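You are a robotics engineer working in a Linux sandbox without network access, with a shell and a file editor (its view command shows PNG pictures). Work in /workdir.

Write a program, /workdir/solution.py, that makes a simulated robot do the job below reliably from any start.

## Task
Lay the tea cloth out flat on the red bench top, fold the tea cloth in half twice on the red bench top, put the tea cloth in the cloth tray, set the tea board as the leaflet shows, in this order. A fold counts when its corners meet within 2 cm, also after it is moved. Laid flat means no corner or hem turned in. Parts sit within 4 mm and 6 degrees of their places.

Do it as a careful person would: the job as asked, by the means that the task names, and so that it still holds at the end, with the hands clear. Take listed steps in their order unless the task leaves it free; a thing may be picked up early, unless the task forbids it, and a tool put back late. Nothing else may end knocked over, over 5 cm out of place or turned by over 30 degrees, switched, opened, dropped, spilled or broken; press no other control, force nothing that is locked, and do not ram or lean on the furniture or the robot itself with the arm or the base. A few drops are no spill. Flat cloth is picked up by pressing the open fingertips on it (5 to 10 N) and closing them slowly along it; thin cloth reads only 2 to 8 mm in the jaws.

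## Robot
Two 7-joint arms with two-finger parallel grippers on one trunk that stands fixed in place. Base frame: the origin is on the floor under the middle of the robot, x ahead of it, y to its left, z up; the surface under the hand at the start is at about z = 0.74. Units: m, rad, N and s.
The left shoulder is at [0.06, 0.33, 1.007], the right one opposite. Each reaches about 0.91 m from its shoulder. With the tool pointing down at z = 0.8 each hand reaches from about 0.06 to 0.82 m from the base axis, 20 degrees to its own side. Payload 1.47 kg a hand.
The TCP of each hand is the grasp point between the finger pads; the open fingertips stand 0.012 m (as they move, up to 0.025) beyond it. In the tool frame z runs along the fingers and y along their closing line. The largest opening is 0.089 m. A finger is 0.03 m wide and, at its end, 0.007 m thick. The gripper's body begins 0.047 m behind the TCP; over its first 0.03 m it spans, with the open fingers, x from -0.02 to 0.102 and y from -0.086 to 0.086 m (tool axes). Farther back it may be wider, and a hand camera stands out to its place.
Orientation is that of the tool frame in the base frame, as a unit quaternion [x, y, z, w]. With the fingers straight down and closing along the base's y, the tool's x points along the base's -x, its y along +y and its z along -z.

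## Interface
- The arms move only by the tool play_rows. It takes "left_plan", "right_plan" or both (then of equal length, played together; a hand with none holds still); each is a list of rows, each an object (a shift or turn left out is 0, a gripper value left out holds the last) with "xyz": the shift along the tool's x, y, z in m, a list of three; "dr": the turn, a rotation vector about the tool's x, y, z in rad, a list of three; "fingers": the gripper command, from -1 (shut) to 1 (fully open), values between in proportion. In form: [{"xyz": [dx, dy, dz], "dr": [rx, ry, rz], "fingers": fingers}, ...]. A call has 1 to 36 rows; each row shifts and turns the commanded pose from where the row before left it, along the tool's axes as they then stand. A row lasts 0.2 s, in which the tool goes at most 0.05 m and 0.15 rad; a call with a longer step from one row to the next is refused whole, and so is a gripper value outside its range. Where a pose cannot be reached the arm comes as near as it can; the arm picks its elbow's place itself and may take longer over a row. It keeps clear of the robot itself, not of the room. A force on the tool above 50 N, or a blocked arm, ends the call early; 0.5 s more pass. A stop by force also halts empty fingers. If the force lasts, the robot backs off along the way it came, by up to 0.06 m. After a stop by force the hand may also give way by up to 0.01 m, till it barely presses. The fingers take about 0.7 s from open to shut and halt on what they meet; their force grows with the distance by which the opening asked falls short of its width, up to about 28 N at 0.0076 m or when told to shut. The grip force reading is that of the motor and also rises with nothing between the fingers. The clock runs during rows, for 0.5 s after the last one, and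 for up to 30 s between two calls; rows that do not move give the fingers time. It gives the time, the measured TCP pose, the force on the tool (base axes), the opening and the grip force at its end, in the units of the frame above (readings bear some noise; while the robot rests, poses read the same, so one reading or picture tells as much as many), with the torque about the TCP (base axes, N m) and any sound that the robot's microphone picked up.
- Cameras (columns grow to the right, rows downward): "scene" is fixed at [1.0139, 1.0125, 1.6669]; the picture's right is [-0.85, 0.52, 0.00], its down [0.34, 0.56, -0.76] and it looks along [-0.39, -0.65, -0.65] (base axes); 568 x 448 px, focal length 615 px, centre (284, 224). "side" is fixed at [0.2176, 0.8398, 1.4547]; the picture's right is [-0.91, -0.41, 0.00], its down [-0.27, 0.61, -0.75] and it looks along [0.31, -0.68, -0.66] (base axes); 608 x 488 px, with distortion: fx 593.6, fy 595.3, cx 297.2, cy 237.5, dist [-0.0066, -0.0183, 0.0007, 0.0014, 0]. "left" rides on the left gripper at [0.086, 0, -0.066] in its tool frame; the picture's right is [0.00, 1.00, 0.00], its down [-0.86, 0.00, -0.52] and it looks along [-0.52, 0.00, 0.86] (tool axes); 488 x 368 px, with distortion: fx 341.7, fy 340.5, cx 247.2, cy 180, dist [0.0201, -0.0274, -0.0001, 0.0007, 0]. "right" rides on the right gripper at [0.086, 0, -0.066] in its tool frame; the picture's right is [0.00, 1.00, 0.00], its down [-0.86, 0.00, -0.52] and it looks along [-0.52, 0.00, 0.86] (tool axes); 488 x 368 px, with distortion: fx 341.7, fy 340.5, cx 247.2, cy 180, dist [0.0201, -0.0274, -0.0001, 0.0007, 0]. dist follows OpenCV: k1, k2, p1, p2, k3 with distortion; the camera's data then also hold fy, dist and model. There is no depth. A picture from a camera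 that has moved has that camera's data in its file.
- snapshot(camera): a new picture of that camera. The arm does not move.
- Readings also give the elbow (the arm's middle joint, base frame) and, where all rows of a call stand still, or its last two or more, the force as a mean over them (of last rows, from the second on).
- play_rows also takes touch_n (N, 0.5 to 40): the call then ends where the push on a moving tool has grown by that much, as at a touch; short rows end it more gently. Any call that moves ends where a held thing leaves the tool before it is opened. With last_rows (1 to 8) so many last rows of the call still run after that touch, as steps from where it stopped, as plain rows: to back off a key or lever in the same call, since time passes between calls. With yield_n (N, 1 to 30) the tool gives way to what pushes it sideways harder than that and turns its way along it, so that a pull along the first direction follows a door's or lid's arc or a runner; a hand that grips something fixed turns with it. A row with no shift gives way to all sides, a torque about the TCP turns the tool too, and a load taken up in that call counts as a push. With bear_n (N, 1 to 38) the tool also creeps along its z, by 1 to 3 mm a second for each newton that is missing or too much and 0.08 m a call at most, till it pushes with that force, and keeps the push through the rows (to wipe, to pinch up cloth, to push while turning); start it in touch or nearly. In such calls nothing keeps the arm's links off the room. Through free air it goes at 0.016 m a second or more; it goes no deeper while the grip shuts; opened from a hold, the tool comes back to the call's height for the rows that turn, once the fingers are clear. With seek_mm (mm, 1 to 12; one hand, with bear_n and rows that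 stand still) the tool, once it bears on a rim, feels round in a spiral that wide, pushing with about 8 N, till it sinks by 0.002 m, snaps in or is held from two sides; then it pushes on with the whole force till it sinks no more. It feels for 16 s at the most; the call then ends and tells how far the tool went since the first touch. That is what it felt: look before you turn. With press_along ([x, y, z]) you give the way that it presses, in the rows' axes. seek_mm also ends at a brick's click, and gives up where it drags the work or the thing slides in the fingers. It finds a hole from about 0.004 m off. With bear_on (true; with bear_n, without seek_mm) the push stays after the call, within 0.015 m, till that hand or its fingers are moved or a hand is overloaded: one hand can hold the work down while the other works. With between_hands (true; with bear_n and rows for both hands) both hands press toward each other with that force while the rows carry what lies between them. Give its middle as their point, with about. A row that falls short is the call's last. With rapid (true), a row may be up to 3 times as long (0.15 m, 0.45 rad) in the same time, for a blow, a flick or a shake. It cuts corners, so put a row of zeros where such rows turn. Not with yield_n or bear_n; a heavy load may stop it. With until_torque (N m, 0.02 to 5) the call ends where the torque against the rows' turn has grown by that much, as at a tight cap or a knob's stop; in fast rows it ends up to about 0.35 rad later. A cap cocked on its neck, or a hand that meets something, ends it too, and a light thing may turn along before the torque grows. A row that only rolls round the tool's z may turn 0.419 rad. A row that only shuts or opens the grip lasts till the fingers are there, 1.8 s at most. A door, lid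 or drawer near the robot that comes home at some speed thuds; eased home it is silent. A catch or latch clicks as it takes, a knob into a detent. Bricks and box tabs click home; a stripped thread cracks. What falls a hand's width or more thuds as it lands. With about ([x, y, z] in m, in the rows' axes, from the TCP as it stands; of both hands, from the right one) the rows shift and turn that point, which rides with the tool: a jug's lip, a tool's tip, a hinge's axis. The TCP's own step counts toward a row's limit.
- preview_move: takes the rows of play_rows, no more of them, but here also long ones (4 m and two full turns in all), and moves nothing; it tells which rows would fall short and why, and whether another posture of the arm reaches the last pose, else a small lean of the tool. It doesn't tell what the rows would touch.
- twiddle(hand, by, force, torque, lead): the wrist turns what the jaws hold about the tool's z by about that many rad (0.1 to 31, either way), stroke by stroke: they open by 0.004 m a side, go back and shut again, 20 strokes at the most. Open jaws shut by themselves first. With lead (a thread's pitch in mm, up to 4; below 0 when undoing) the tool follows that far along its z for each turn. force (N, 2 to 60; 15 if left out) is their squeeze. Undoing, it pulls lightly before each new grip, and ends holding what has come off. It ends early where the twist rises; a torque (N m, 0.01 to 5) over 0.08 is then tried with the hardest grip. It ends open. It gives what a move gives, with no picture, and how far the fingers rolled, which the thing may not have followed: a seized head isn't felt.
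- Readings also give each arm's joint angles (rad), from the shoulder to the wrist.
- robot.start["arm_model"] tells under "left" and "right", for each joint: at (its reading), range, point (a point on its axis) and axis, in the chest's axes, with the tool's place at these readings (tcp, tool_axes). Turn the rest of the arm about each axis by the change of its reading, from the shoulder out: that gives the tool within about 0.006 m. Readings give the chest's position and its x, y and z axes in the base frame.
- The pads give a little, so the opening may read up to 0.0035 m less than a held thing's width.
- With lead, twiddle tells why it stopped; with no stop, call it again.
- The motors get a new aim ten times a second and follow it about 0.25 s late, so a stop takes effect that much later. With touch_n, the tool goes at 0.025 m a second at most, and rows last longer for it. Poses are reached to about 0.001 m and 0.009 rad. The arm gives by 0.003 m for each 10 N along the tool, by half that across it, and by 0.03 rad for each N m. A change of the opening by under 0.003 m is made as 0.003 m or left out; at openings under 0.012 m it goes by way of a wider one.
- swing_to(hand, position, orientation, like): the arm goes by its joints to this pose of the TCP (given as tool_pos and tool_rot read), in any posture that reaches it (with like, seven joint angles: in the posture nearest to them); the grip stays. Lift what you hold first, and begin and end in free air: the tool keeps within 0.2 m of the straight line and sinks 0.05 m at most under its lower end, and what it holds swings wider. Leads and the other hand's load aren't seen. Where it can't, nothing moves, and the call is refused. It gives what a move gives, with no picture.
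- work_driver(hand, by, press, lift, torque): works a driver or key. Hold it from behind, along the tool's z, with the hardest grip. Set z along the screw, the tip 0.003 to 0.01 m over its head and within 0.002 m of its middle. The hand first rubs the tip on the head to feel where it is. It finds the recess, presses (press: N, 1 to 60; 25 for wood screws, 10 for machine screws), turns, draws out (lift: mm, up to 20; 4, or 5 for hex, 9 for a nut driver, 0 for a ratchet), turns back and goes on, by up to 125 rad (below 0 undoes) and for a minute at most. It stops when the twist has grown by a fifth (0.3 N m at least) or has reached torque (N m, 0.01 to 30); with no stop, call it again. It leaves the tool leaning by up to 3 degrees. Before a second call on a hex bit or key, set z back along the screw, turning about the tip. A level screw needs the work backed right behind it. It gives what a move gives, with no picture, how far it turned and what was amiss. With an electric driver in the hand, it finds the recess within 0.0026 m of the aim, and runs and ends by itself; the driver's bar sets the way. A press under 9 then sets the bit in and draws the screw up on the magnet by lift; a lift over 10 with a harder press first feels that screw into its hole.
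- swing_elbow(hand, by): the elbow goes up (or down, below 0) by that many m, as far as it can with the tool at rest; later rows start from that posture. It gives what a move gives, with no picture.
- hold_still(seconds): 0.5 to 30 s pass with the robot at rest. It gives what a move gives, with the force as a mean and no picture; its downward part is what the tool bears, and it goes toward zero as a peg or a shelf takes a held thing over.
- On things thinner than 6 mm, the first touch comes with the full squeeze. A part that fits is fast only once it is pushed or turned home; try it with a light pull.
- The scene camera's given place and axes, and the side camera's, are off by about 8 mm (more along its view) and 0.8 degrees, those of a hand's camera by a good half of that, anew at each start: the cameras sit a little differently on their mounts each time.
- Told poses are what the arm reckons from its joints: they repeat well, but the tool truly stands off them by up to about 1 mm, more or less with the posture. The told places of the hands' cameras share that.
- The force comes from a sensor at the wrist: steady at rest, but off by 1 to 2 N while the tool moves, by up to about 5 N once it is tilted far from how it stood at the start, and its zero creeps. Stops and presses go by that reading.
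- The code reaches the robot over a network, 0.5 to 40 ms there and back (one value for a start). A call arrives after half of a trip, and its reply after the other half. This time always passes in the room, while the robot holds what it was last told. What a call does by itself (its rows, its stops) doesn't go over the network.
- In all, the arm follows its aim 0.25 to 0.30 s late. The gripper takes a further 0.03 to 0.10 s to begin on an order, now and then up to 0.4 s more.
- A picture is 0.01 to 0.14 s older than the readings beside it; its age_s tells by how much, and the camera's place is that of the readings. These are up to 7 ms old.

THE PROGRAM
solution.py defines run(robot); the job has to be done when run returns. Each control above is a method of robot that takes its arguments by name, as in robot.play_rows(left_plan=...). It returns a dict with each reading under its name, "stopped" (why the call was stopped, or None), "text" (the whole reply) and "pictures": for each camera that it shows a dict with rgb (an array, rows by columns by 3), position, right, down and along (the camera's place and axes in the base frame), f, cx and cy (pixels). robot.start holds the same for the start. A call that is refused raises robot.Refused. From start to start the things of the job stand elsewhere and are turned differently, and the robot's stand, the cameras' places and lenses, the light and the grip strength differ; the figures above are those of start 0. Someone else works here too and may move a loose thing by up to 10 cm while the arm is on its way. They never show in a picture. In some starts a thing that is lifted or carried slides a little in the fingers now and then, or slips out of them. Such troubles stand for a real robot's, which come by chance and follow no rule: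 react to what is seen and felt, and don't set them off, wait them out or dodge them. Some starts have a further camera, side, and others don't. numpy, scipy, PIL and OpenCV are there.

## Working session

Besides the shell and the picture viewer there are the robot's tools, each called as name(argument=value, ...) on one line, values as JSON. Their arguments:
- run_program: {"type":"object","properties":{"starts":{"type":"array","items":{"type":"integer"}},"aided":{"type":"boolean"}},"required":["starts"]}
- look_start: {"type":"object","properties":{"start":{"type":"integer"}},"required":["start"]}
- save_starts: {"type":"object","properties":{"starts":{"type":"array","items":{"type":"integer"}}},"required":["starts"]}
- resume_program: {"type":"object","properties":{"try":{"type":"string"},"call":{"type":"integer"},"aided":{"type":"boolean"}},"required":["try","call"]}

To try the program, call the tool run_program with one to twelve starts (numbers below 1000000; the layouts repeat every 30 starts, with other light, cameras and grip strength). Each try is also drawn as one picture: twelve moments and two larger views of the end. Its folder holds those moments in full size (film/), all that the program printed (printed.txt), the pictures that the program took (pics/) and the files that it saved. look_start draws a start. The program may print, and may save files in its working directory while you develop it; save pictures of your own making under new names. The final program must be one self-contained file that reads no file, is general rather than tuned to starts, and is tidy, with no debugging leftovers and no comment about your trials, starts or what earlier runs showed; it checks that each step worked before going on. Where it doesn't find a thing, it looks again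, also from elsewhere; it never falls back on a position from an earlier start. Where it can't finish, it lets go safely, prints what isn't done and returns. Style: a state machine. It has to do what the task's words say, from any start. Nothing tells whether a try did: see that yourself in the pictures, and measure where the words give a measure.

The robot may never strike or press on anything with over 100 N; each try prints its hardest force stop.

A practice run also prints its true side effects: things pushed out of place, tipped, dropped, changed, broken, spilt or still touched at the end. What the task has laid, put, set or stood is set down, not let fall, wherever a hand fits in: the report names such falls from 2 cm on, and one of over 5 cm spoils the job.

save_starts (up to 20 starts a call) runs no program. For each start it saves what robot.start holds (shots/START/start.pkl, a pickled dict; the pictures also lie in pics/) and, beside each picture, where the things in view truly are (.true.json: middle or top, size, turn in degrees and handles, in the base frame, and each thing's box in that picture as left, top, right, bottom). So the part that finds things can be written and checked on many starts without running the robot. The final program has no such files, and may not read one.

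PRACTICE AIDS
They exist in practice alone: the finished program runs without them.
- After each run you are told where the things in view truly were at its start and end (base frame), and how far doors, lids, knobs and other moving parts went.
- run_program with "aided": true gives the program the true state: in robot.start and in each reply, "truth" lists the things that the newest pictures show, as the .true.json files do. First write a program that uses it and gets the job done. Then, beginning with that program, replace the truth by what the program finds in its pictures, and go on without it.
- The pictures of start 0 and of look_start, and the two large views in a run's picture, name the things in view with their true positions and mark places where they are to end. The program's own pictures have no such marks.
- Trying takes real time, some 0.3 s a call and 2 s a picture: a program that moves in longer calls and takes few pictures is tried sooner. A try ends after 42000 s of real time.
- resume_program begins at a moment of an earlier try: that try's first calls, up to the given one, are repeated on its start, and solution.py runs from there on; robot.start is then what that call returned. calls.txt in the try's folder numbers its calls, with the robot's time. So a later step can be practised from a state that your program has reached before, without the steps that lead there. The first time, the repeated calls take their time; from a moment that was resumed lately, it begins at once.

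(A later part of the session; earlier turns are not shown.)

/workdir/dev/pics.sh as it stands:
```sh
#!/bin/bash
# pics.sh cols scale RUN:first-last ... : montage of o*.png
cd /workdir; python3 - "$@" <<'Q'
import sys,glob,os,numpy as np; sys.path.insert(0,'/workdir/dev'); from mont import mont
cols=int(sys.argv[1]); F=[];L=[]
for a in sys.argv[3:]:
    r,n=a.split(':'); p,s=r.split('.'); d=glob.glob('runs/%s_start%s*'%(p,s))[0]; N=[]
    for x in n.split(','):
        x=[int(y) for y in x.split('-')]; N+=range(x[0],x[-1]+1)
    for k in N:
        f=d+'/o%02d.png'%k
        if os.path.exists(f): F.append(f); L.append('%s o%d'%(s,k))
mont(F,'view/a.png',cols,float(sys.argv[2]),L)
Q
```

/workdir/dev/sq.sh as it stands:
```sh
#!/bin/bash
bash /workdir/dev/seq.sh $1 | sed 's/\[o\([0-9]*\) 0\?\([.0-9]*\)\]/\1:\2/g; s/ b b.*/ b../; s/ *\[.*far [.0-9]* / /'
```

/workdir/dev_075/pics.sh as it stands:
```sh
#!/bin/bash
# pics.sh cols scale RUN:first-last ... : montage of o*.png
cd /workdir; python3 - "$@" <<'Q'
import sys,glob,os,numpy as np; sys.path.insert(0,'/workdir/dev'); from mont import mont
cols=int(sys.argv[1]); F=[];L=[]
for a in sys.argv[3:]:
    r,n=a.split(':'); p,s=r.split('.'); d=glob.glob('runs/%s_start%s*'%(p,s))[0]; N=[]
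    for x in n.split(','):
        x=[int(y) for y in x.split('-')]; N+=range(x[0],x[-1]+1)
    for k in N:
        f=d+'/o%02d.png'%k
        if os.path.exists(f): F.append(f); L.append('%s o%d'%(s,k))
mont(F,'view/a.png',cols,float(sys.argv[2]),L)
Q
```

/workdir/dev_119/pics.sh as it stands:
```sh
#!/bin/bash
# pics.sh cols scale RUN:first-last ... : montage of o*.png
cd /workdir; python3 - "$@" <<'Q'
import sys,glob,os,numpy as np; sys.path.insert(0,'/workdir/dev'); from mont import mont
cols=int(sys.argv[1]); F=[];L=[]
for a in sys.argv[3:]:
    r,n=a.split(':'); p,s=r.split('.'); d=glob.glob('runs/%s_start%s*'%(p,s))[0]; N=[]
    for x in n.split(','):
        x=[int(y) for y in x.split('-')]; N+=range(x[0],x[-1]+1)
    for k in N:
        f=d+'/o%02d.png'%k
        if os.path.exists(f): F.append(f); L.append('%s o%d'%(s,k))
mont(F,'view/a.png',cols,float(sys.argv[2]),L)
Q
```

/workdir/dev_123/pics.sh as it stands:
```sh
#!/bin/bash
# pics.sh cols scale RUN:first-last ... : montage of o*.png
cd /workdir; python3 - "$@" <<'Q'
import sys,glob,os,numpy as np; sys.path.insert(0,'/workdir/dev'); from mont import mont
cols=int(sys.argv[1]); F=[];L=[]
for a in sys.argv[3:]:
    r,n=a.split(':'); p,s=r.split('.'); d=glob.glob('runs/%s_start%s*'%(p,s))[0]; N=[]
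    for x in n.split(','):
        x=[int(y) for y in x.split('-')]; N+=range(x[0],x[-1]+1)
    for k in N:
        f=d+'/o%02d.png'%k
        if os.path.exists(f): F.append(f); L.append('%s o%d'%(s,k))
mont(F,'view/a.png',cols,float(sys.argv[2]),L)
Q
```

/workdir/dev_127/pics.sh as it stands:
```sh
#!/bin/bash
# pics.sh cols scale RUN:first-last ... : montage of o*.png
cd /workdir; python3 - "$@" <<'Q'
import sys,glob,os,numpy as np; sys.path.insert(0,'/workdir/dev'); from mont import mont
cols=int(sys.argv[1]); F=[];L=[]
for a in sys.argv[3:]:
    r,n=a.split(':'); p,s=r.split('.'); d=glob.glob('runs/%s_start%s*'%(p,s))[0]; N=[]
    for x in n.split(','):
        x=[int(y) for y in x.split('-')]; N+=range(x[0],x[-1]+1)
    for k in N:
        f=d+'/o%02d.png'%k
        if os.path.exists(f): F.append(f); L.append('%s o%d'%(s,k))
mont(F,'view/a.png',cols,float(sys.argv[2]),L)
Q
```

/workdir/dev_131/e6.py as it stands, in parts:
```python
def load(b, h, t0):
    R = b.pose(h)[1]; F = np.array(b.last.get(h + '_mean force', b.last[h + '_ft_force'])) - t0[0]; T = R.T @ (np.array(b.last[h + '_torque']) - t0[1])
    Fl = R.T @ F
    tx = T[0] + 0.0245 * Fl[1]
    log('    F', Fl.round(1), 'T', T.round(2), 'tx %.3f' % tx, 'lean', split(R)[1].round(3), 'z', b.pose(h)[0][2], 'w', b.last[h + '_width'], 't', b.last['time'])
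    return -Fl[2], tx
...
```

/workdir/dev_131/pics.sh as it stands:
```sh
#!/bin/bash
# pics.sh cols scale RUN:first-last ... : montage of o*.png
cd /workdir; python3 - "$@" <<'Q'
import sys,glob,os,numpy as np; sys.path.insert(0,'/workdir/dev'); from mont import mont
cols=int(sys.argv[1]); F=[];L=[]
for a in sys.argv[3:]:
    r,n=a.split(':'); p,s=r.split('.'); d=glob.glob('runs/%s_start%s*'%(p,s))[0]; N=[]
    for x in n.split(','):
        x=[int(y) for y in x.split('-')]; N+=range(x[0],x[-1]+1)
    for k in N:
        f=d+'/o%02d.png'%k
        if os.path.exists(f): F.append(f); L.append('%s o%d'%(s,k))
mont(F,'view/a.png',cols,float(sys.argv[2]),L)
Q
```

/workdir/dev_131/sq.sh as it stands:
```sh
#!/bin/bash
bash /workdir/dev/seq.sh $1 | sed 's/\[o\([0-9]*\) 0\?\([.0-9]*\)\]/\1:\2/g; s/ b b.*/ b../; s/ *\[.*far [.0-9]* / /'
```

```bash
cd /workdir; cp -r dev dev_132; dev/sq.sh 132; grep -n "TROUBLE\|SHORT" -B4 runs/132_start405/log.txt | cut -c1-250; grep -n "CARRY FAILED" -B3 runs/132_*/log.txt | cut -c1-200
```

```text
402 wall 1510  ccccccccc 1:.28 sl 2:.32 D 3:.41 A 4:.89 S 5:.98 S 6:1.0 fold@294 <13> stow@355 <13> judge_tray <10> survey b..
403 wall 2397  ccccccccc 1:.24 sl 2:.27 D 3:.4 A 4:.75 A 5:.71 E 6:.7 t 7:.79 S 8:.88 sl 9:.86 S 10:.82 S 11:.9 E 12:.77 A 13:.83 E 14:.8 S 15:.91 E 16:.95 S 17:.95 E 18:.95 S 19:1.0 fold@538 <6> stow@591 <6> judge_tray <7> survey b..
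404 wall 1872  ccc !(grip on the) survey ccccc 1:.22 sl 2:.23 D 3:.38 D 4:.42 A 5:.76 A 6:.92 S 7:.98 S 8:.98 S 9:1.0 fold@371 <12> stow@423 <12> judge_tray <12> survey b..
405 wall 3382  ccccccccc 1:.19 sl 2:.27 D 3:.41 A 4:.79 A 5:.75 E !(left hand fell) ! 6:.79 S 7:.85 S 8:.95 S 9:.99 fold@385 <23> !(folds are not) 17:.27 <23> UP 18:.29 D 19:.31 sl 20:.31 D !(move was stopped:) 21:.31 D 22:.36 D 23:.37 D 24:.37 D 25:.37 UP 26:.35 D 27:.35 D 28:.35 D 29:.36 UP 30:.3 D 31:.31 D 32:.33 D 33:.34 UP 34:.28 D 35:.35 D 36:.38 D 37:.39 D 38:.39 A 39:.65 A 40:.76 A 41:.79 S 42:.8 S 43:.78 E 44:.79 E 45:.86 S 46:.9 S 47:.9 E 48:.86 S 49:.91 E 50:.9 S 51:.93 S 52:.88 E 53:.86 S 54:.92 E 55:.89 S
406 wall 1521  cccccccc 1:.26 sl 2:.32 D 3:.38 A 4:.92 S 5:.95 S 6:.99 fold@280 <9> stow@330 <9> judge_tray <14> survey b..
407 wall 1771  ccccc 1:.25 sl 2:.26 D 3:.37 A 4:.89 S 5:.96 S 6:.99 fold@230 <4> stow@282 <4> judge_tray <4> survey b..
408 wall 1759  ccccccc 1:.24 sl 2:.26 D 3:.4 A 4:.92 S 5:.92 S 6:.93 E 7:.97 S 8:1.0 fold@306 <7> stow@370 <7> judge_tray <14> survey b..
409 wall 2261  ccccc !(left hand fell) ! survey ccc 1:.32 sl 2:.32 sl 3:.32 D 4:.32 D 5:.32 D 6:.32 UP 7:.21 <65> UP 8:.48 A 9:.56 A 10:.58 D 11:.58 A 12:.59 A 13:.73 A !(pinchholds no) 14:.75 E 15:.87 S 16:.93 S 17:.97 S 18:.96 E 19:.97 S 20:1.0 fold@531 <9> stow@581 <9> judge_tray <10> survey b..
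410 wall 1526  ccccccccc 1:.24 sl 2:.3 D 3:.45 A 4:.89 S 5:.97 S 6:1.0 fold@294 <4> stow@346 <4> judge_tray <7> survey b..
411 wall 2613  ccccccc 1:.27 sl 2:.35 D 3:.45 A 4:.86 S 5:.94 S 6:.99 fold@260 <5> stow@310 <5> judge_tray <5> survey b..
412 wall 1629  cccccccc 1:.24 sl 2:.31 D 3:.43 D 4:.38 A 5:.86 S 6:.95 S 7:.99 fold@290 <4> stow@343 <4> judge_tray <16> survey b..
413 wall 1629  ccccc !(move was stopped:) survey cccc 1:.24 sl 2:.27 D 3:.49 A 4:.88 S 5:.99 fold@296 <20> stow@346 <20> judge_tray <8> survey b..
81-tucks [(51 -1.5 66) (24 -.3 41) (12 -.1 12) (25 .1 25) (21 .4 52) (68 1.6 51) (20 2.1 81) (20 3.0 20) (18 -3.1 28) (17 -2.7 55)]
82-scrape 1.6 depth .051 cost 1.53 turn 1.61
83-   pressed | l [.419 .069 .745] w0.0141 | r [ .383 -.041  .748] w0.0141 stopped in row 11 (r
84-   drawn | l [.392 .041 .746] w0.0141 | r [.504 .021 .74 ] w0.0152 
85:SHORT left [.42  .58  1.08  3.142 .    .   ] [ .43   .55   1.069 -3.068  .016 -.007] [-1.279 .712 1.424 1.314 2.442 -1.655 -3.054]
86:TROUBLE the left hand fell short [.43  .55  1.069] [.51  .014 .888] call 278
87-straighten right [.106 .517 .518] [.511 .014 .899]
88:SHORT left [.42  .58  1.08  3.142 .    .   ] [ .429  .552  1.068 -3.068  .016 -.007] [-1.283 .716 1.424 1.311 2.438 -1.656 -3.058]
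89:TROUBLE in let_go the left hand fell short
90:SHORT left [ .429  .552  1.118 -3.068  .016 -.007] [ .429  .551  1.071 -3.068  .024 -.003] [-1.292 .707 1.433 1.316 2.442 -1.651 -3.056]
91:SHORT left [ .439  .456  1.149 -3.068  .024 -.003] [ .439  .455  1.125 -3.07   .034 -.009] [-1.031 .436 1.127 1.248 2.756 -1.655 -3.06]
--
135-straighten right [ .284 -.061 -.653] [ .489 -.506  1.079]
136-  o16 sides [151 151 146 147] area .259 cuts [12  2  3  3] dent 1 true (0.27 array([16 25  3 16]) array([21 18]))
137-      max2d 23 max3d 25 [[-7 -13 10] [2 8 1] [1 6 2] [3 -2 16]] top .769
138-notch .022
139:TROUBLE the folds are not clean [.307 .086 .993] [ .491 -.504  1.08 ] call 437
--
165-hems []
166-> draw_hem call 489 t 1002.6 wall 1286
167-pairs 1 [['1/21' '0/41'] ['3/15' '3/141'] ['1/21' '1/138']]
168-draw cost 2.75
169:TROUBLE a move was stopped: stopped in row 18 (left hand): the force on the tool passed its limit at 61 N (the readings are from after the stop) (hand on the other arm); the commanded pose is now the measured one [.44  .219 .919] [.372 .126 .923]
runs/132_start407/log.txt-125-   hover [ 1.  -.2]
runs/132_start407/log.txt-126-> set_board call 408 t 770.3 wall 1066
runs/132_start407/log.txt-127-   carry 47 top .074 w .0567 lean 0 gap .002 [.491 .424 .882 3.356] [.473 .441 .836 3.403]
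runs/132_start407/log.txt:128:   CARRY FAILED .0 [ .386 -.163  .809  2.152  .003  .005] 793.9
--
runs/132_start408/log.txt-164-relay lid right [ .496 -.457] [ .44 -.16]
runs/132_start408/log.txt-165-  lid [ .5   -.457] seen lean .00 twists .0 .0 (array([2.1 1.8]) 0 [.74 .77]) t 989.1
runs/132_start408/log.txt-166-   carry 24 top .000 w .0177 lean 0 gap .010 [ .499 -.457  .794  2.859] [ .44  -.16   .784  3.562]
runs/132_start408/log.txt:167:   CARRY FAILED .0 [ .492 -.421  .794  2.935  .002 -.   ] 997.4
--
runs/132_start409/log.txt-23-relay strainer left [ .461 -.172] [.38 .88]
runs/132_start409/log.txt-24-   carry 74 top .060 w .058 lean 0 gap .010 [.501 .731 .867 3.879] [.38  .88  .798 4.185]
runs/132_start409/log.txt-25-SHORT left [.38  .88  .806 4.185 .    .   ] [ .475  .763  .863 -2.336 -.003 -.003] [-3.061 -1.3 1.574 1.515 1.297 1.587 -.63]
runs/132_start409/log.txt:26:   CARRY FAILED .058 [ .475  .763  .863 -2.336 -.003 -.003] 262.5
--
runs/132_start411/log.txt-121-   hover [-.4  .8]
runs/132_start411/log.txt-122-> set_board call 427 t 794.6 wall 1035
runs/132_start411/log.txt-123-   carry 40 top .083 w .0175 lean 0 gap .002 [.436 .48  .876 3.522] [.396 .51  .854 3.633]
runs/132_start411/log.txt:124:   CARRY FAILED .0 [ .397  .51   .873 -2.649 -.005 -.005] 828.0
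--
runs/132_start412/log.txt-138-> set_board call 460 t 877.0 wall 1145
runs/132_start412/log.txt-139-straighten left [-1.199 -.161  .539] [.421 .58  1.081]
runs/132_start412/log.txt-140-   carry 27 top .022 w .0435 lean 0 gap .010 [.477 .406 .831 3.322] [.432 .374 .811 3.258]
runs/132_start412/log.txt:141:   CARRY FAILED .0 [ .516  .499  .839 -2.792  .011  .006] 902.5
--
runs/132_start413/log.txt-24-relay strainer right [ .495 -.153] [ .72 -.1 ]
runs/132_start413/log.txt-25-  strainer [ .501 -.156] seen lean .00 twists .0 .0 (array([-.1 -6.1]) 0 [.74 .785]) t 193.1
runs/132_start413/log.txt-26-   carry 19 top .000 w .058 lean 0 gap .010 [ .501 -.156  .809  3.518] [ .72  -.1    .798  3.477]
runs/132_start413/log.txt:27:   CARRY FAILED .0 [ .591 -.134  .809 -2.792 -.006 -.001] 203.1
--
runs/132_start413/log.txt-123-   hover [.  1.1]
runs/132_start413/log.txt-124-> set_board call 443 t 770.7 wall 1050
runs/132_start413/log.txt-125-   carry 51 top .074 w .058 lean 0 gap .002 [.399 .662 .882 3.915] [.389 .674 .836 3.949]
runs/132_start413/log.txt:126:   CARRY FAILED .0 [ .512  .408  .808 -2.973  .004 -.004] 801.0
--
runs/132_start413/log.txt-138-   SEAT lid dz .0048 [.721 .266]
runs/132_start413/log.txt-139-   SEEK dz .0042 [1.021 .766]
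runs/132_start413/log.txt-140-   carry 33 top .083 w .0175 lean 0 gap .010 [.387 .674 .875 3.952] [.34  .24  .784 2.832]
runs/132_start413/log.txt:141:   CARRY FAILED .0 [ .36   .274  .817  2.965 -.004  .002] 939.7
```

```bash
cd /workdir; dev/pics.sh 10 0.48 132.405:1-60
```

```text
(no output)
```

View /workdir/view/a.png

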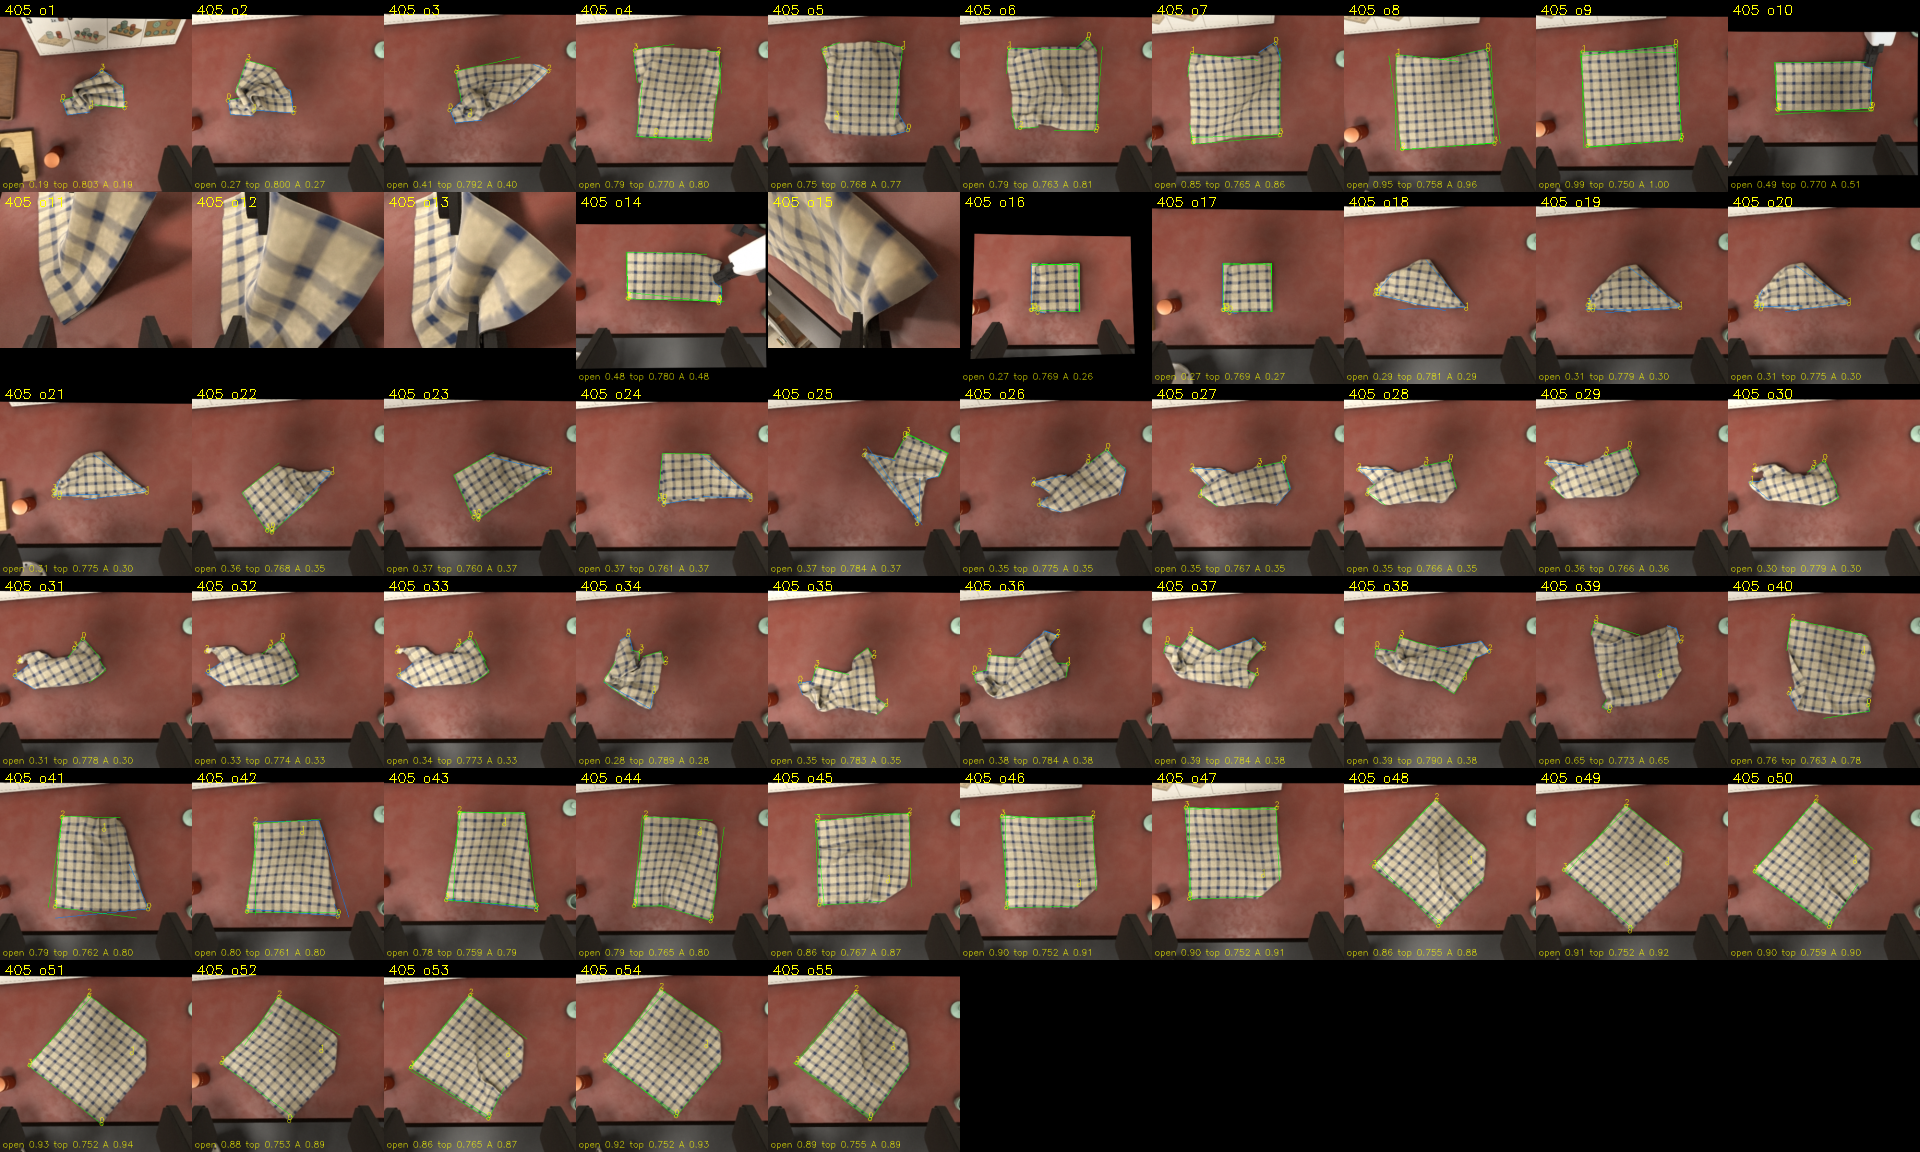

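```bash
cd /workdir; sed -n 1,262p dev/m_bench.py
```

```text
# A kind of part: the radius and height of its rim, its full height, the width at which it is gripped
# and the fingertips' height there, and its looks (size, green, blue, hollowness) with their leeway.
Kind = namedtuple("Kind", "name count radius rim height width grip looks leeway")
POT = Kind("pot", 1, 0.029, 0.062, 0.062, 0.058, 0.035, (1.02, 0.69, 0.0, 0.65), (0.03, 0.05, 0.05, 0.25))
STRAINER = Kind("strainer", 1, 0.029, 0.045, 0.045, 0.058, 0.037, (1.015, 0.49, 0.11, 0.13), (0.03, 0.04, 0.05, 0.15))
LID = Kind("lid", 1, 0.0255, 0.009, 0.03, 0.017, 0.019, (1.02, 0.65, 0.02, -0.09), (0.03, 0.04, 0.05, 0.08))
CADDY = Kind("caddy", 1, 0.022, 0.064, 0.064, 0.044, 0.036, (0.98, 0.0, -0.3, -0.1), (0.03, 0.12, 0.1, 0.1))
CUP = Kind("cup", 4, 0.022, 0.038, 0.038, 0.044, 0.018, (1.035, 0.7, 0.0, 0.45), (0.03, 0.05, 0.05, 0.18))
KINDS = (POT, STRAINER, LID, CADDY, CUP)

BOARD_SIZE, BOARD_TOP = np.array([0.252, 0.148]), 0.022
TRAY_SIZE, TRAY_TOP = np.array([0.21, 0.21]), 0.022
LEAFLET_SIZE, LEAFLET_TOP = np.array([0.42, 0.193]), 0.27
RECESSES = np.array([  # x and y on the board, and radius
    [-0.048, 0.038, 0.0247], [0.048, 0.038, 0.0228],
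    [-0.096, -0.038, 0.0137], [-0.032, -0.038, 0.0137], [0.032, -0.038, 0.0137], [0.096, -0.038, 0.0137]])
MAP = Grid([0.1, -0.9], [1.0, 1.1], 0.005)
FAN = np.array([heading(angle) for angle in np.arange(0, 2 * PI, PI / 16)])


class Part:
    """A part, its place, the level on which it stands, and how doubtful its sighting was."""

    def __init__(self, kind, at, base=0.0, doubt=0.0):
        self.kind, self.at, self.base, self.doubt = kind, at, base, doubt


class Box(namedtuple("Box", "centre yaw size")):
    """A rectangular thing on the bench."""

    def place(self, local):
        return self.centre + turned(local, self.yaw)

    def distance(self, points):
        """How far points are outside it; below 0 within."""
        beyond = abs(turned(points - self.centre, -self.yaw)) - self.size / 2
        return norm(np.maximum(beyond, 0)) + np.minimum(beyond.max(-1), 0)


def find_box(layer, size, least):
    """The rectangle that best covers a marked patch of the map, or None."""
    half = int(norm(size) / 2 / MAP.cell) + 5
    cells = MAP.cell * np.moveaxis(np.mgrid[-half:half + 1, -half:half + 1], 0, -1)
    best, found = least, None
    for yaw in np.radians(np.arange(-135, 45 if size[0] != size[1] else -45, 2)):
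        distance = Box(np.zeros(2), yaw, size).distance(cells)
        inside = np.clip(0.5 - distance / MAP.cell, 0, 1)
        around = (1 - inside) * (distance < 0.02)
        score = cv2.filter2D(layer.astype(np.float32), -1, inside / inside.sum() - 0.5 * around / around.sum())
        if score.max() > best:
            best, found = score.max(), Box(MAP.low + MAP.cell * np.array(np.unravel_index(score.argmax(), score.shape)), yaw, size)
    return found


def colour_maps(views):
    """For each cell of the map, how many views show it, show bare bench, the board's and the tray's wood."""
    maps = np.zeros((4,) + MAP.shape)
    for view in views:
        green, blue, _ = np.moveaxis(view.tints(), -1, 0)
        yellow = green - blue
        bare = (abs(yellow) < 0.2) & (green > -0.2) & (green < 0.28)
        board = (yellow > 0.48) & (blue < -0.14) & (green > 0.24) & (green < 0.45)
        tray = (yellow > 0.22) & (yellow < 0.48) & (green > 0.08) & (green < 0.3)
        for layer, mask, height in zip(maps, (np.ones_like(bare), bare, board, tray), (0, 0, BOARD_TOP, 0.012)):
            image, shown = view.plan(MAP, BENCH_Z + height, mask.astype(np.float32))
            layer += image * shown
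    return maps[0], maps[1], maps[2] / np.maximum(maps[0], 1), maps[3] / np.maximum(maps[0], 1)


def fit_circle(grid, image, shown, centre, radius, reaches):
    """Fits a circle to the places where an image falls off outward. Also returns the share that fits."""
    for far in reaches:
        offsets = np.linspace(-far, far, 25) * grid.cell
        ways = FAN[grid.sample(shown.astype(np.float32), centre + (radius + 3 * grid.cell) * FAN) > 0.99]
        if len(ways) < 12:
            return centre, radius, 0.0
        profiles = grid.sample(image, centre + (radius + offsets[:, None]) * ways[:, None])
        points = centre + (radius + falls(profiles, offsets))[:, None] * ways
        fit = optimize.least_squares(lambda x: (norm(points - x[:2]) - x[2]) / grid.cell, np.r_[centre, radius],
                                     loss="cauchy", f_scale=0.4, x_scale=grid.cell)
        centre, radius = fit.x[:2], fit.x[2]
    return centre, radius, (abs(fit.fun) < 0.7).sum() / len(FAN)


def find_parts(view, base=0.0):
    """The parts that stand upright at a level in a picture, known by their rims."""
    level = BENCH_Z + base + 0.04
    depth = view.eye[2] - level
    corners = view.ground(np.array([[0, 0], [0, 1], [1, 0], [1, 1]]) * view.rgb.shape[1::-1], level)[:, :2]
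    grid = Grid(np.maximum(corners.min(0), view.eye[:2] - 1.3 * depth), np.minimum(corners.max(0), view.eye[:2] + 1.3 * depth),
                max(depth / view.K[0, 0], 0.0008))
    image, shown = view.plan(grid, level, view.tints())
    green, blue, light = np.moveaxis(image, -1, 0)
    pale = light + (green - blue) / 3 - blue
    edge = pale if base == 0 else abs(green + blue) + 0.6 * pale if base < 0.06 else 2 * (green - blue) + 0.3 * light
    glare = (view.plan(grid, level)[0][..., 0] > 245).astype(np.float32)
    slope = np.array(np.gradient(cv2.GaussianBlur(edge, (0, 0), 1.0))) * ndimage.binary_erosion(shown, iterations=3)
    slope = (slope / (np.hypot(*slope) + 0.03)).astype(np.float32)
    radii = np.array([kind.radius * depth / (depth + 0.04 - kind.rim) for kind in KINDS])
    guesses = np.outer(radii, 1.02 + np.array([-0.006, 0, 0.006]) / depth).ravel()
    scores = []
    for radius in guesses / grid.cell:
        steps = np.mgrid[-int(radius) - 4:int(radius) + 5, -int(radius) - 4:int(radius) + 5]
        ring = np.exp(-(np.hypot(*steps) - radius) ** 2 / 2)
        scores.append(-sum(cv2.filter2D(slope[k], -1, ring * steps[k] / radius / ring.sum()) for k in (0, 1)))
    best = np.max(scores, axis=0)
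    parts = []
    for cell in np.argwhere((best == ndimage.maximum_filter(best, int(2 * radii.min() / grid.cell))) & (best > 0.33)):
        guess = guesses[np.argmax([score[tuple(cell)] for score in scores])]
        centre, radius, share = fit_circle(grid, edge, shown, grid.low + grid.cell * cell, guess, (3.5, 2.5))

        def band(layer, inner, outer):
            return np.median(grid.sample(layer, centre + radius * np.linspace(inner, outer, 4)[:, None, None] * FAN))

        looks = band(green, 0.6, 0.9), band(blue, 0.6, 0.9), band(pale, 0.88, 0.95) - band(pale, 0.6, 0.75)
        if band(glare, 0, 0.9) > 0.5 and base < 0.06 and abs(radius / radii[KINDS.index(CADDY)] - 1) < 0.05:
            looks = CADDY.looks[1:]
        odds = [norm((np.r_[radius / size, looks] - kind.looks) / kind.leeway) for kind, size in zip(KINDS, radii)]
        if share > 0.6 and min(odds) < 4.5:
            kind = KINDS[np.argmin(odds)]
            at = view.ground(view.project(np.r_[centre, level]), BENCH_Z + base + kind.rim)[:2]
            parts.append(Part(kind, at, base, min(odds) + 8 * (1 - share) + 2 * norm(at - view.eye[:2]) / depth))
    return parts


def board_edges():
    """Points along the edges of the board, and the way outward at each."""
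    normals = np.repeat([[1, 0], [-1, 0], [0, 1], [0, -1]], 20, axis=0)
    along = np.tile(np.linspace(-0.9, 0.9, 20), 4)[:, None] * abs(normals[:, ::-1])
    return (normals + along) * BOARD_SIZE / 2, normals


def fit_board(views, board, mount, calibrate):
    """Fits the board to its edges in pictures from above; to calibrate, also the camera's seat on its mount."""
    points, normals = board_edges()
    level = BENCH_Z + BOARD_TOP
    spread = np.r_[0.004, 0.004, 0.008, 0.008, 0.008, 0.008] * calibrate
    state = np.r_[np.zeros(6), board.centre, board.yaw, 0]
    for far in (0.018, 0.006, 0.004):
        offsets, found = np.linspace(-far, far, 41), []
        for view in views:
            view.seat(mount + state[:6] * spread)
            lines = state[6:8] + turned(points[:, None] + offsets[:, None] * normals[:, None], state[8])
            pixels = view.project(np.dstack([lines, np.full(lines.shape[:2], level)])).astype(np.float32)
            image = cv2.GaussianBlur(view.rgb[..., 1].astype(np.float32), (0, 0), 0.7)
            shown = cv2.remap(view.clear, pixels, None, cv2.INTER_NEAREST).all(1)
            edges = points + falls(cv2.remap(image, pixels, None, cv2.INTER_CUBIC), offsets)[:, None] * normals
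            found.append((view, view.project(np.c_[state[6:8] + turned(edges, state[8]), np.full(len(edges), level)]), shown))

        def misfit(x):
            return np.concatenate([
                (((turned(view.seat(mount + x[:6] * spread).ground(pixels, level)[:, :2] - x[6:8], -x[8]) - points) * normals).sum(1)
                 - x[9])[shown] for view, pixels, shown in found])

        state = optimize.least_squares(lambda x: np.r_[misfit(x) / 0.0004, x[:6], x[9] / 0.0005], state, loss="cauchy",
                                       x_scale=np.r_[np.ones(6), 0.003, 0.003, 0.01, 0.001]).x
    if (abs(misfit(state)) < 0.0008).sum() < 40 * len(views):
        raise Trouble("the board's edges are not where they were expected")
    return Box(state[6:8], state[8], BOARD_SIZE), mount + state[:6] * spread


def recess_darkness(view, board):
    """How much darker the picture is within the recesses than around them."""
    rings = board.place(RECESSES[:, None, None, :2] + (RECESSES[:, 2, None] + [-0.003, 0.004])[..., None, None] * FAN)
    light = lookup(view.tints()[..., 2], view.project(np.concatenate([rings, np.full(rings.shape[:-1] + (1,), BENCH_Z + BOARD_TOP)], -1)))
    return np.median(light[:, 1] - light[:, 0], axis=1)


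class Bench:
    """What is known of the bench top and the things on it."""

    def __init__(self, arms):
        self.arms = arms
        self.board = self.tray = self.leaflet = self.zone = self.heap = None
        self.loose, self.seated = [], {}
        self.surveys = 0

    def survey(self):
        """Looks over the whole bench with both hands' cameras; if parts are missing, once more from other places."""
        arms, views = self.arms, []
        for _ in range(2):
            aside = np.array([(0, 0), (0.05, 0.07), (-0.02, 0.12)][self.surveys % 3])
            self.surveys += 1
            for ys, xs in (((0.32, -0.3), (0.36, 0.53, 0.7)), ((0.64, 0.02), (0.7, 0.53, 0.36))):
                for x in xs:
                    arms.move({hand: view_pose(above(aside + [x, y], 0), 0.5, PI, hand=hand) for hand, y in zip(HANDS, ys)}, width=OPEN)
                    views += [arms.view(hand) for hand in HANDS]
            if self.outline(views)[1][0] < -0.58:
                for x in (0.38, 0.66):
                    arms.move({"right": view_pose(above([x, -0.56], 0), 0.5, PI, hand="right")})
                    views.append(arms.view("right"))
            self.read(views)
            arms.rest["right"] = pose_at("right", [0.49, max(self.ends[0] - 0.04, -0.55), 1.08], PI)
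            arms.park(HANDS)
            dbg(log, "survey", len(self.loose), len(self.seated))
            if len(self.loose) + len(self.seated) >= len(SEATS):
                return

    def outline(self, views):
        """The bench's near edge, and its ends."""
        bare = largest(ndimage.binary_opening(colour_maps(views)[1] > 0.6, iterations=2))
        rows, columns = np.flatnonzero(bare.sum(1) > 60), np.flatnonzero(bare.sum(0) > 25)
        if not len(rows) or not len(columns):
            raise Trouble("the bench is not in view")
        return MAP.low[0] + MAP.cell * rows[0], MAP.low[1] + MAP.cell * columns[[0, -1]]

    def read(self, views):
        cells = MAP.points()
        seen, bare, board, tray = colour_maps(views)
        self.near, self.ends = self.outline(views)
        self.top = (cells[..., 0] >= self.near) & (cells[..., 1] >= self.ends[0]) & (cells[..., 1] <= self.ends[1])
        taken = self.top & (bare < 0.6)
        found = find_box(board * self.top, BOARD_SIZE, 0.25), find_box(tray * self.top, TRAY_SIZE, 0.25) or self.tray
        if None in found:
            raise Trouble("the board or the tray is not in view")
        self.take_board(found[0])
        self.tray = found[1]
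        taken &= (self.board.distance(cells) > 0.012) & (self.tray.distance(cells) > 0.012)
        self.leaflet = find_box(taken * np.where(seen > 0, 1.0, 0.5), LEAFLET_SIZE, 0.35) or Box(np.array([2.0, 0]), 0, LEAFLET_SIZE)
        taken &= self.leaflet.distance(cells) > 0.012
        self.loose = []
        for part in sorted((part for view in views for part in find_parts(view)), key=lambda part: part.doubt):
            if (part.doubt < 7 and self.near - 0.02 < part.at[0] < 0.87
                    and self.leaflet.distance(part.at) > 0 and self.board.distance(part.at) > 0
                    and all(norm(part.at - other.at) > 0.035 for other in self.loose)
                    and sum(other.kind is part.kind for other in self.loose) < part.kind.count):
                self.loose.append(part)
                taken &= norm(cells - part.at) > part.kind.radius + 0.008
        self.clutter = ndimage.binary_opening(taken & (seen > 0), iterations=2)
        self.heap = largest(self.clutter & (cells[..., 0] < 0.86))

    def heap_middle(self):
        """The middle of the largest thing that is none of those known, or None."""
        return MAP.points()[self.heap].mean(0) if self.heap.sum() * MAP.cell ** 2 > 0.004 else None

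    def open_cells(self, grid, parts=True):
        """The cells of the bench top on which nothing known stands."""
        cells = grid.points()
        free = self.inset(cells) > 0.004
        for box in (self.board, self.tray, self.leaflet):
            free &= box.distance(cells) > 0.008
        for part in self.loose if parts else ():
            free &= norm(cells - part.at) > part.kind.radius + 0.012
        return free

    def choose_zone(self):
        """Picks the work place for the cloth, and the place of its first fold."""
        cells, free = MAP.points(), self.open_cells(MAP, False)
        costs = 8 * np.maximum(0.2 - MAP.cell * ndimage.distance_transform_cdt(free, "chessboard"), 0)
        costs += 3 * np.maximum(0.24 - self.leaflet.distance(cells), 0) + norm((cells - [0.48, 0]) * [0.6, 1])
        costs += 3 * np.maximum(cells[..., 1] - 0.08, 0) + 12 * np.maximum(self.ends[0] + 0.275 - cells[..., 1], 0)
        for hand in HANDS:
            costs += 4 * np.maximum(reach(hand, cells + [0.15, SIDE[hand] * 0.06]) - 0.71, 0)
        for part in self.loose:
            costs += 0.03 * (abs(cells - part.at).max(-1) < 0.25)
        self.zone = cells[np.unravel_index(np.argmin(costs), costs.shape)]
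        ahead = ~free & (abs(cells[..., 1] - self.zone[1]) < 0.16) & (cells[..., 0] > self.zone[0])
        self.far = cells[ahead][:, 0].min(initial=1.0)
        self.fold = np.array([max(self.near + 0.16, min(self.far - 0.2, 0.47)), self.zone[1]])
        self.track = self.tow_track(self.fold + [-0.129, 0.074], 0, 1)

    def off_zone(self, points):
```

```bash
cd /workdir; python3 - <<'E'
import json,glob,collections
D=collections.defaultdict(list)
for s in range(30):
    for f in glob.glob('shots/%d/pics/*.true.json'%s):
        T=json.load(open(f)); T=T if isinstance(T,list) else T.get('things',T)
        b=[t for t in T if t['name']=='red bench top']
        if b: p=b[0].get('top') or b[0].get('centre'); D[p[0]].append((s,p[1])); break
for k in sorted(D): print(k,D[k])
E
cat dev/m_view.py | sed -n 1,101p; ls runs/132_start411/*.pkl | grep -v state | tr '\n' ' '
```

```text
0.575 [(2, 0.28), (15, 0.23)]
0.625 [(4, -0.07), (8, 0.03), (10, 0.13), (21, 0.23), (23, 0.33), (27, 0.28)]
0.675 [(1, 0.28), (3, 0.28), (5, 0.28), (12, 0.28), (13, 0.18), (14, 0.08), (22, 0.18), (24, 0.08), (25, 0.08), (26, -0.02), (28, 0.08), (29, -0.12)]
0.725 [(0, 0.03), (7, 0.38), (9, 0.03), (11, 0.23), (16, 0.23), (17, 0.03), (19, 0.33), (20, 0.23)]
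0.775 [(6, 0.23), (18, -0.12)]
class View:
    """One picture of a hand's camera, with its geometry."""

    def __init__(self, picture, width, mount=np.zeros(6)):
        self.rgb = picture["rgb"]
        self.told = np.array(picture["position"], float), np.array([picture["right"], picture["down"], picture["along"]], float).T
        self.seat(mount)
        self.K = np.array([[picture["f"], 0, picture["cx"]], [0, picture.get("fy", picture["f"]), picture["cy"]], [0, 0, 1.0]])
        self.dist = np.array(picture.get("dist", np.zeros(5)), float)
        self.clear = np.full(self.rgb.shape[:2], 255, np.uint8)
        end = tip_length(width) + 0.003
        for side in (-1, 1):
            box = [[x, side * (width / 2 + y), z] for x in (-0.018, 0.018)
                   for y, z in ((-0.003, end), (0.011, end), (-0.003, -0.05), (0.034, -0.05))]
            outline = self.pixels((np.array(box) - CAMERA_AT) @ CAMERA_AXES)
            cv2.fillConvexPoly(self.clear, cv2.convexHull(outline.astype(np.int32)), 0)

    def tints(self):
        """Green over red, blue over green, and brightness, as logarithms less those of the bench."""
        level = np.log(cv2.GaussianBlur(self.rgb.astype(np.float32), (0, 0), 0.8) + 6)
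        layers = level[..., 1] - level[..., 0], level[..., 2] - level[..., 1], level.mean(-1)
        seen = self.clear > 0
        bench = seen & (layers[0] < np.percentile(layers[0][seen], 10) + 0.15)
        return np.dstack([layer - np.median(layer[bench]) for layer in layers])

    def seat(self, mount):
        """Corrects the told place of the camera by a shift and a turn in its own axes."""
        eye, axes = self.told
        self.eye, self.axes = eye + axes @ mount[:3], axes @ Rot.from_rotvec(mount[3:]).as_matrix()
        return self

    def hide(self, centres, radii):
        """Marks what lies behind these balls as not shown."""
        seen = (centres - self.eye) @ self.axes
        for spot, pixel, radius in zip(seen, self.pixels(seen), radii):
            if spot[2] > 0.03 and norm(spot[:2]) < 1.1 * spot[2] + radius:
                size = self.K[0, 0] * radius * norm(spot) / spot[2] ** 2
                cv2.circle(self.clear, tuple(int(v) for v in pixel), int(size), 0, -1)

    def pixels(self, seen):
        depth = np.maximum(seen[..., 2], 1e-3)
        x, y = seen[..., 0] / depth, seen[..., 1] / depth
        r = np.minimum(x * x + y * y, 1.2)
        k1, k2, p1, p2, k3 = self.dist
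        gain = 1 + r * (k1 + r * (k2 + r * k3))
        u = x * gain + 2 * p1 * x * y + p2 * (r + 2 * x * x)
        v = y * gain + p1 * (r + 2 * y * y) + 2 * p2 * x * y
        return np.stack([self.K[0, 0] * u + self.K[0, 2], self.K[1, 1] * v + self.K[1, 2]], -1)

    def project(self, points):
        return self.pixels((np.asarray(points, float) - self.eye) @ self.axes)

    def ground(self, pixels, z):
        """Where the rays through the pixels meet the level z."""
        pixels = np.asarray(pixels, float)
        flat = cv2.undistortPoints(pixels.reshape(-1, 1, 2), self.K, self.dist).reshape(-1, 2)
        rays = np.c_[flat, np.ones(len(flat))] @ self.axes.T
        return (self.eye + rays * ((z - self.eye[2]) / rays[:, 2])[:, None]).reshape(pixels.shape[:-1] + (3,))

    def plan(self, grid, z, image=None):
        """The picture drawn onto a level grid, and which cells it shows."""
        pixels = self.project(np.dstack([grid.points(), np.full(grid.shape, z)])).astype(np.float32)
        return (cv2.remap(self.rgb if image is None else image, pixels, None, cv2.INTER_LINEAR),
                cv2.remap(self.clear, pixels, None, cv2.INTER_NEAREST) > 0)


class Grid:
    """Square cells over a part of the bench; rows run along x and columns along y."""

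    def __init__(self, low, high, cell):
        self.low, self.cell = np.asarray(low, float), cell
        self.shape = tuple(np.ceil((np.asarray(high) - self.low) / cell).astype(int))

    def points(self):
        return self.low + self.cell * np.moveaxis(np.indices(self.shape), 0, -1)

    def polygon(self, corners):
        index = np.rint(16 * (np.asarray(corners)[:, ::-1] - self.low[::-1]) / self.cell).astype(np.int32)
        return cv2.fillPoly(np.zeros(self.shape, np.uint8), [index], 1, shift=4) > 0

    def sample(self, image, points, outside=0.0):
        index = (np.asarray(points, float)[..., :2] - self.low) / self.cell
        values = ndimage.map_coordinates(image, index.reshape(-1, 2).T, output=np.float32, order=1, cval=outside)
        return values.reshape(index.shape[:-1])


def largest(mask):
    labels, count = ndimage.label(mask)
    return labels == 1 + np.argmax(np.bincount(labels.ravel())[1:]) if count else mask


def falls(profiles, offsets):
    """The offset at which each profile falls most steeply."""
    slope = -np.gradient(profiles, axis=1)
    weights = np.maximum(slope - 0.6 * slope.max(1, keepdims=True), 0) + 1e-9
    return (weights * offsets).sum(1) / weights.sum(1)


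def lookup(image, pixels):
    index = np.moveaxis(np.rint(pixels).astype(int), -1, 0)
    return image[index[1].clip(0, image.shape[0] - 1), index[0].clip(0, image.shape[1] - 1)]
runs/132_start411/board00.pkl runs/132_start411/board01.pkl runs/132_start411/board02.pkl runs/132_start411/sight01.pkl runs/132_start411/sight02.pkl runs/132_start411/sight03.pkl runs/132_start411/sight04.pkl runs/132_start411/sight05.pkl runs/132_start411/sight06.pkl runs/132_start411/sight07.pkl runs/132_start411/sight11.pkl runs/132_start411/sight13.pkl runs/132_start411/sight14.pkl runs/132_start411/sight15.pkl 
```

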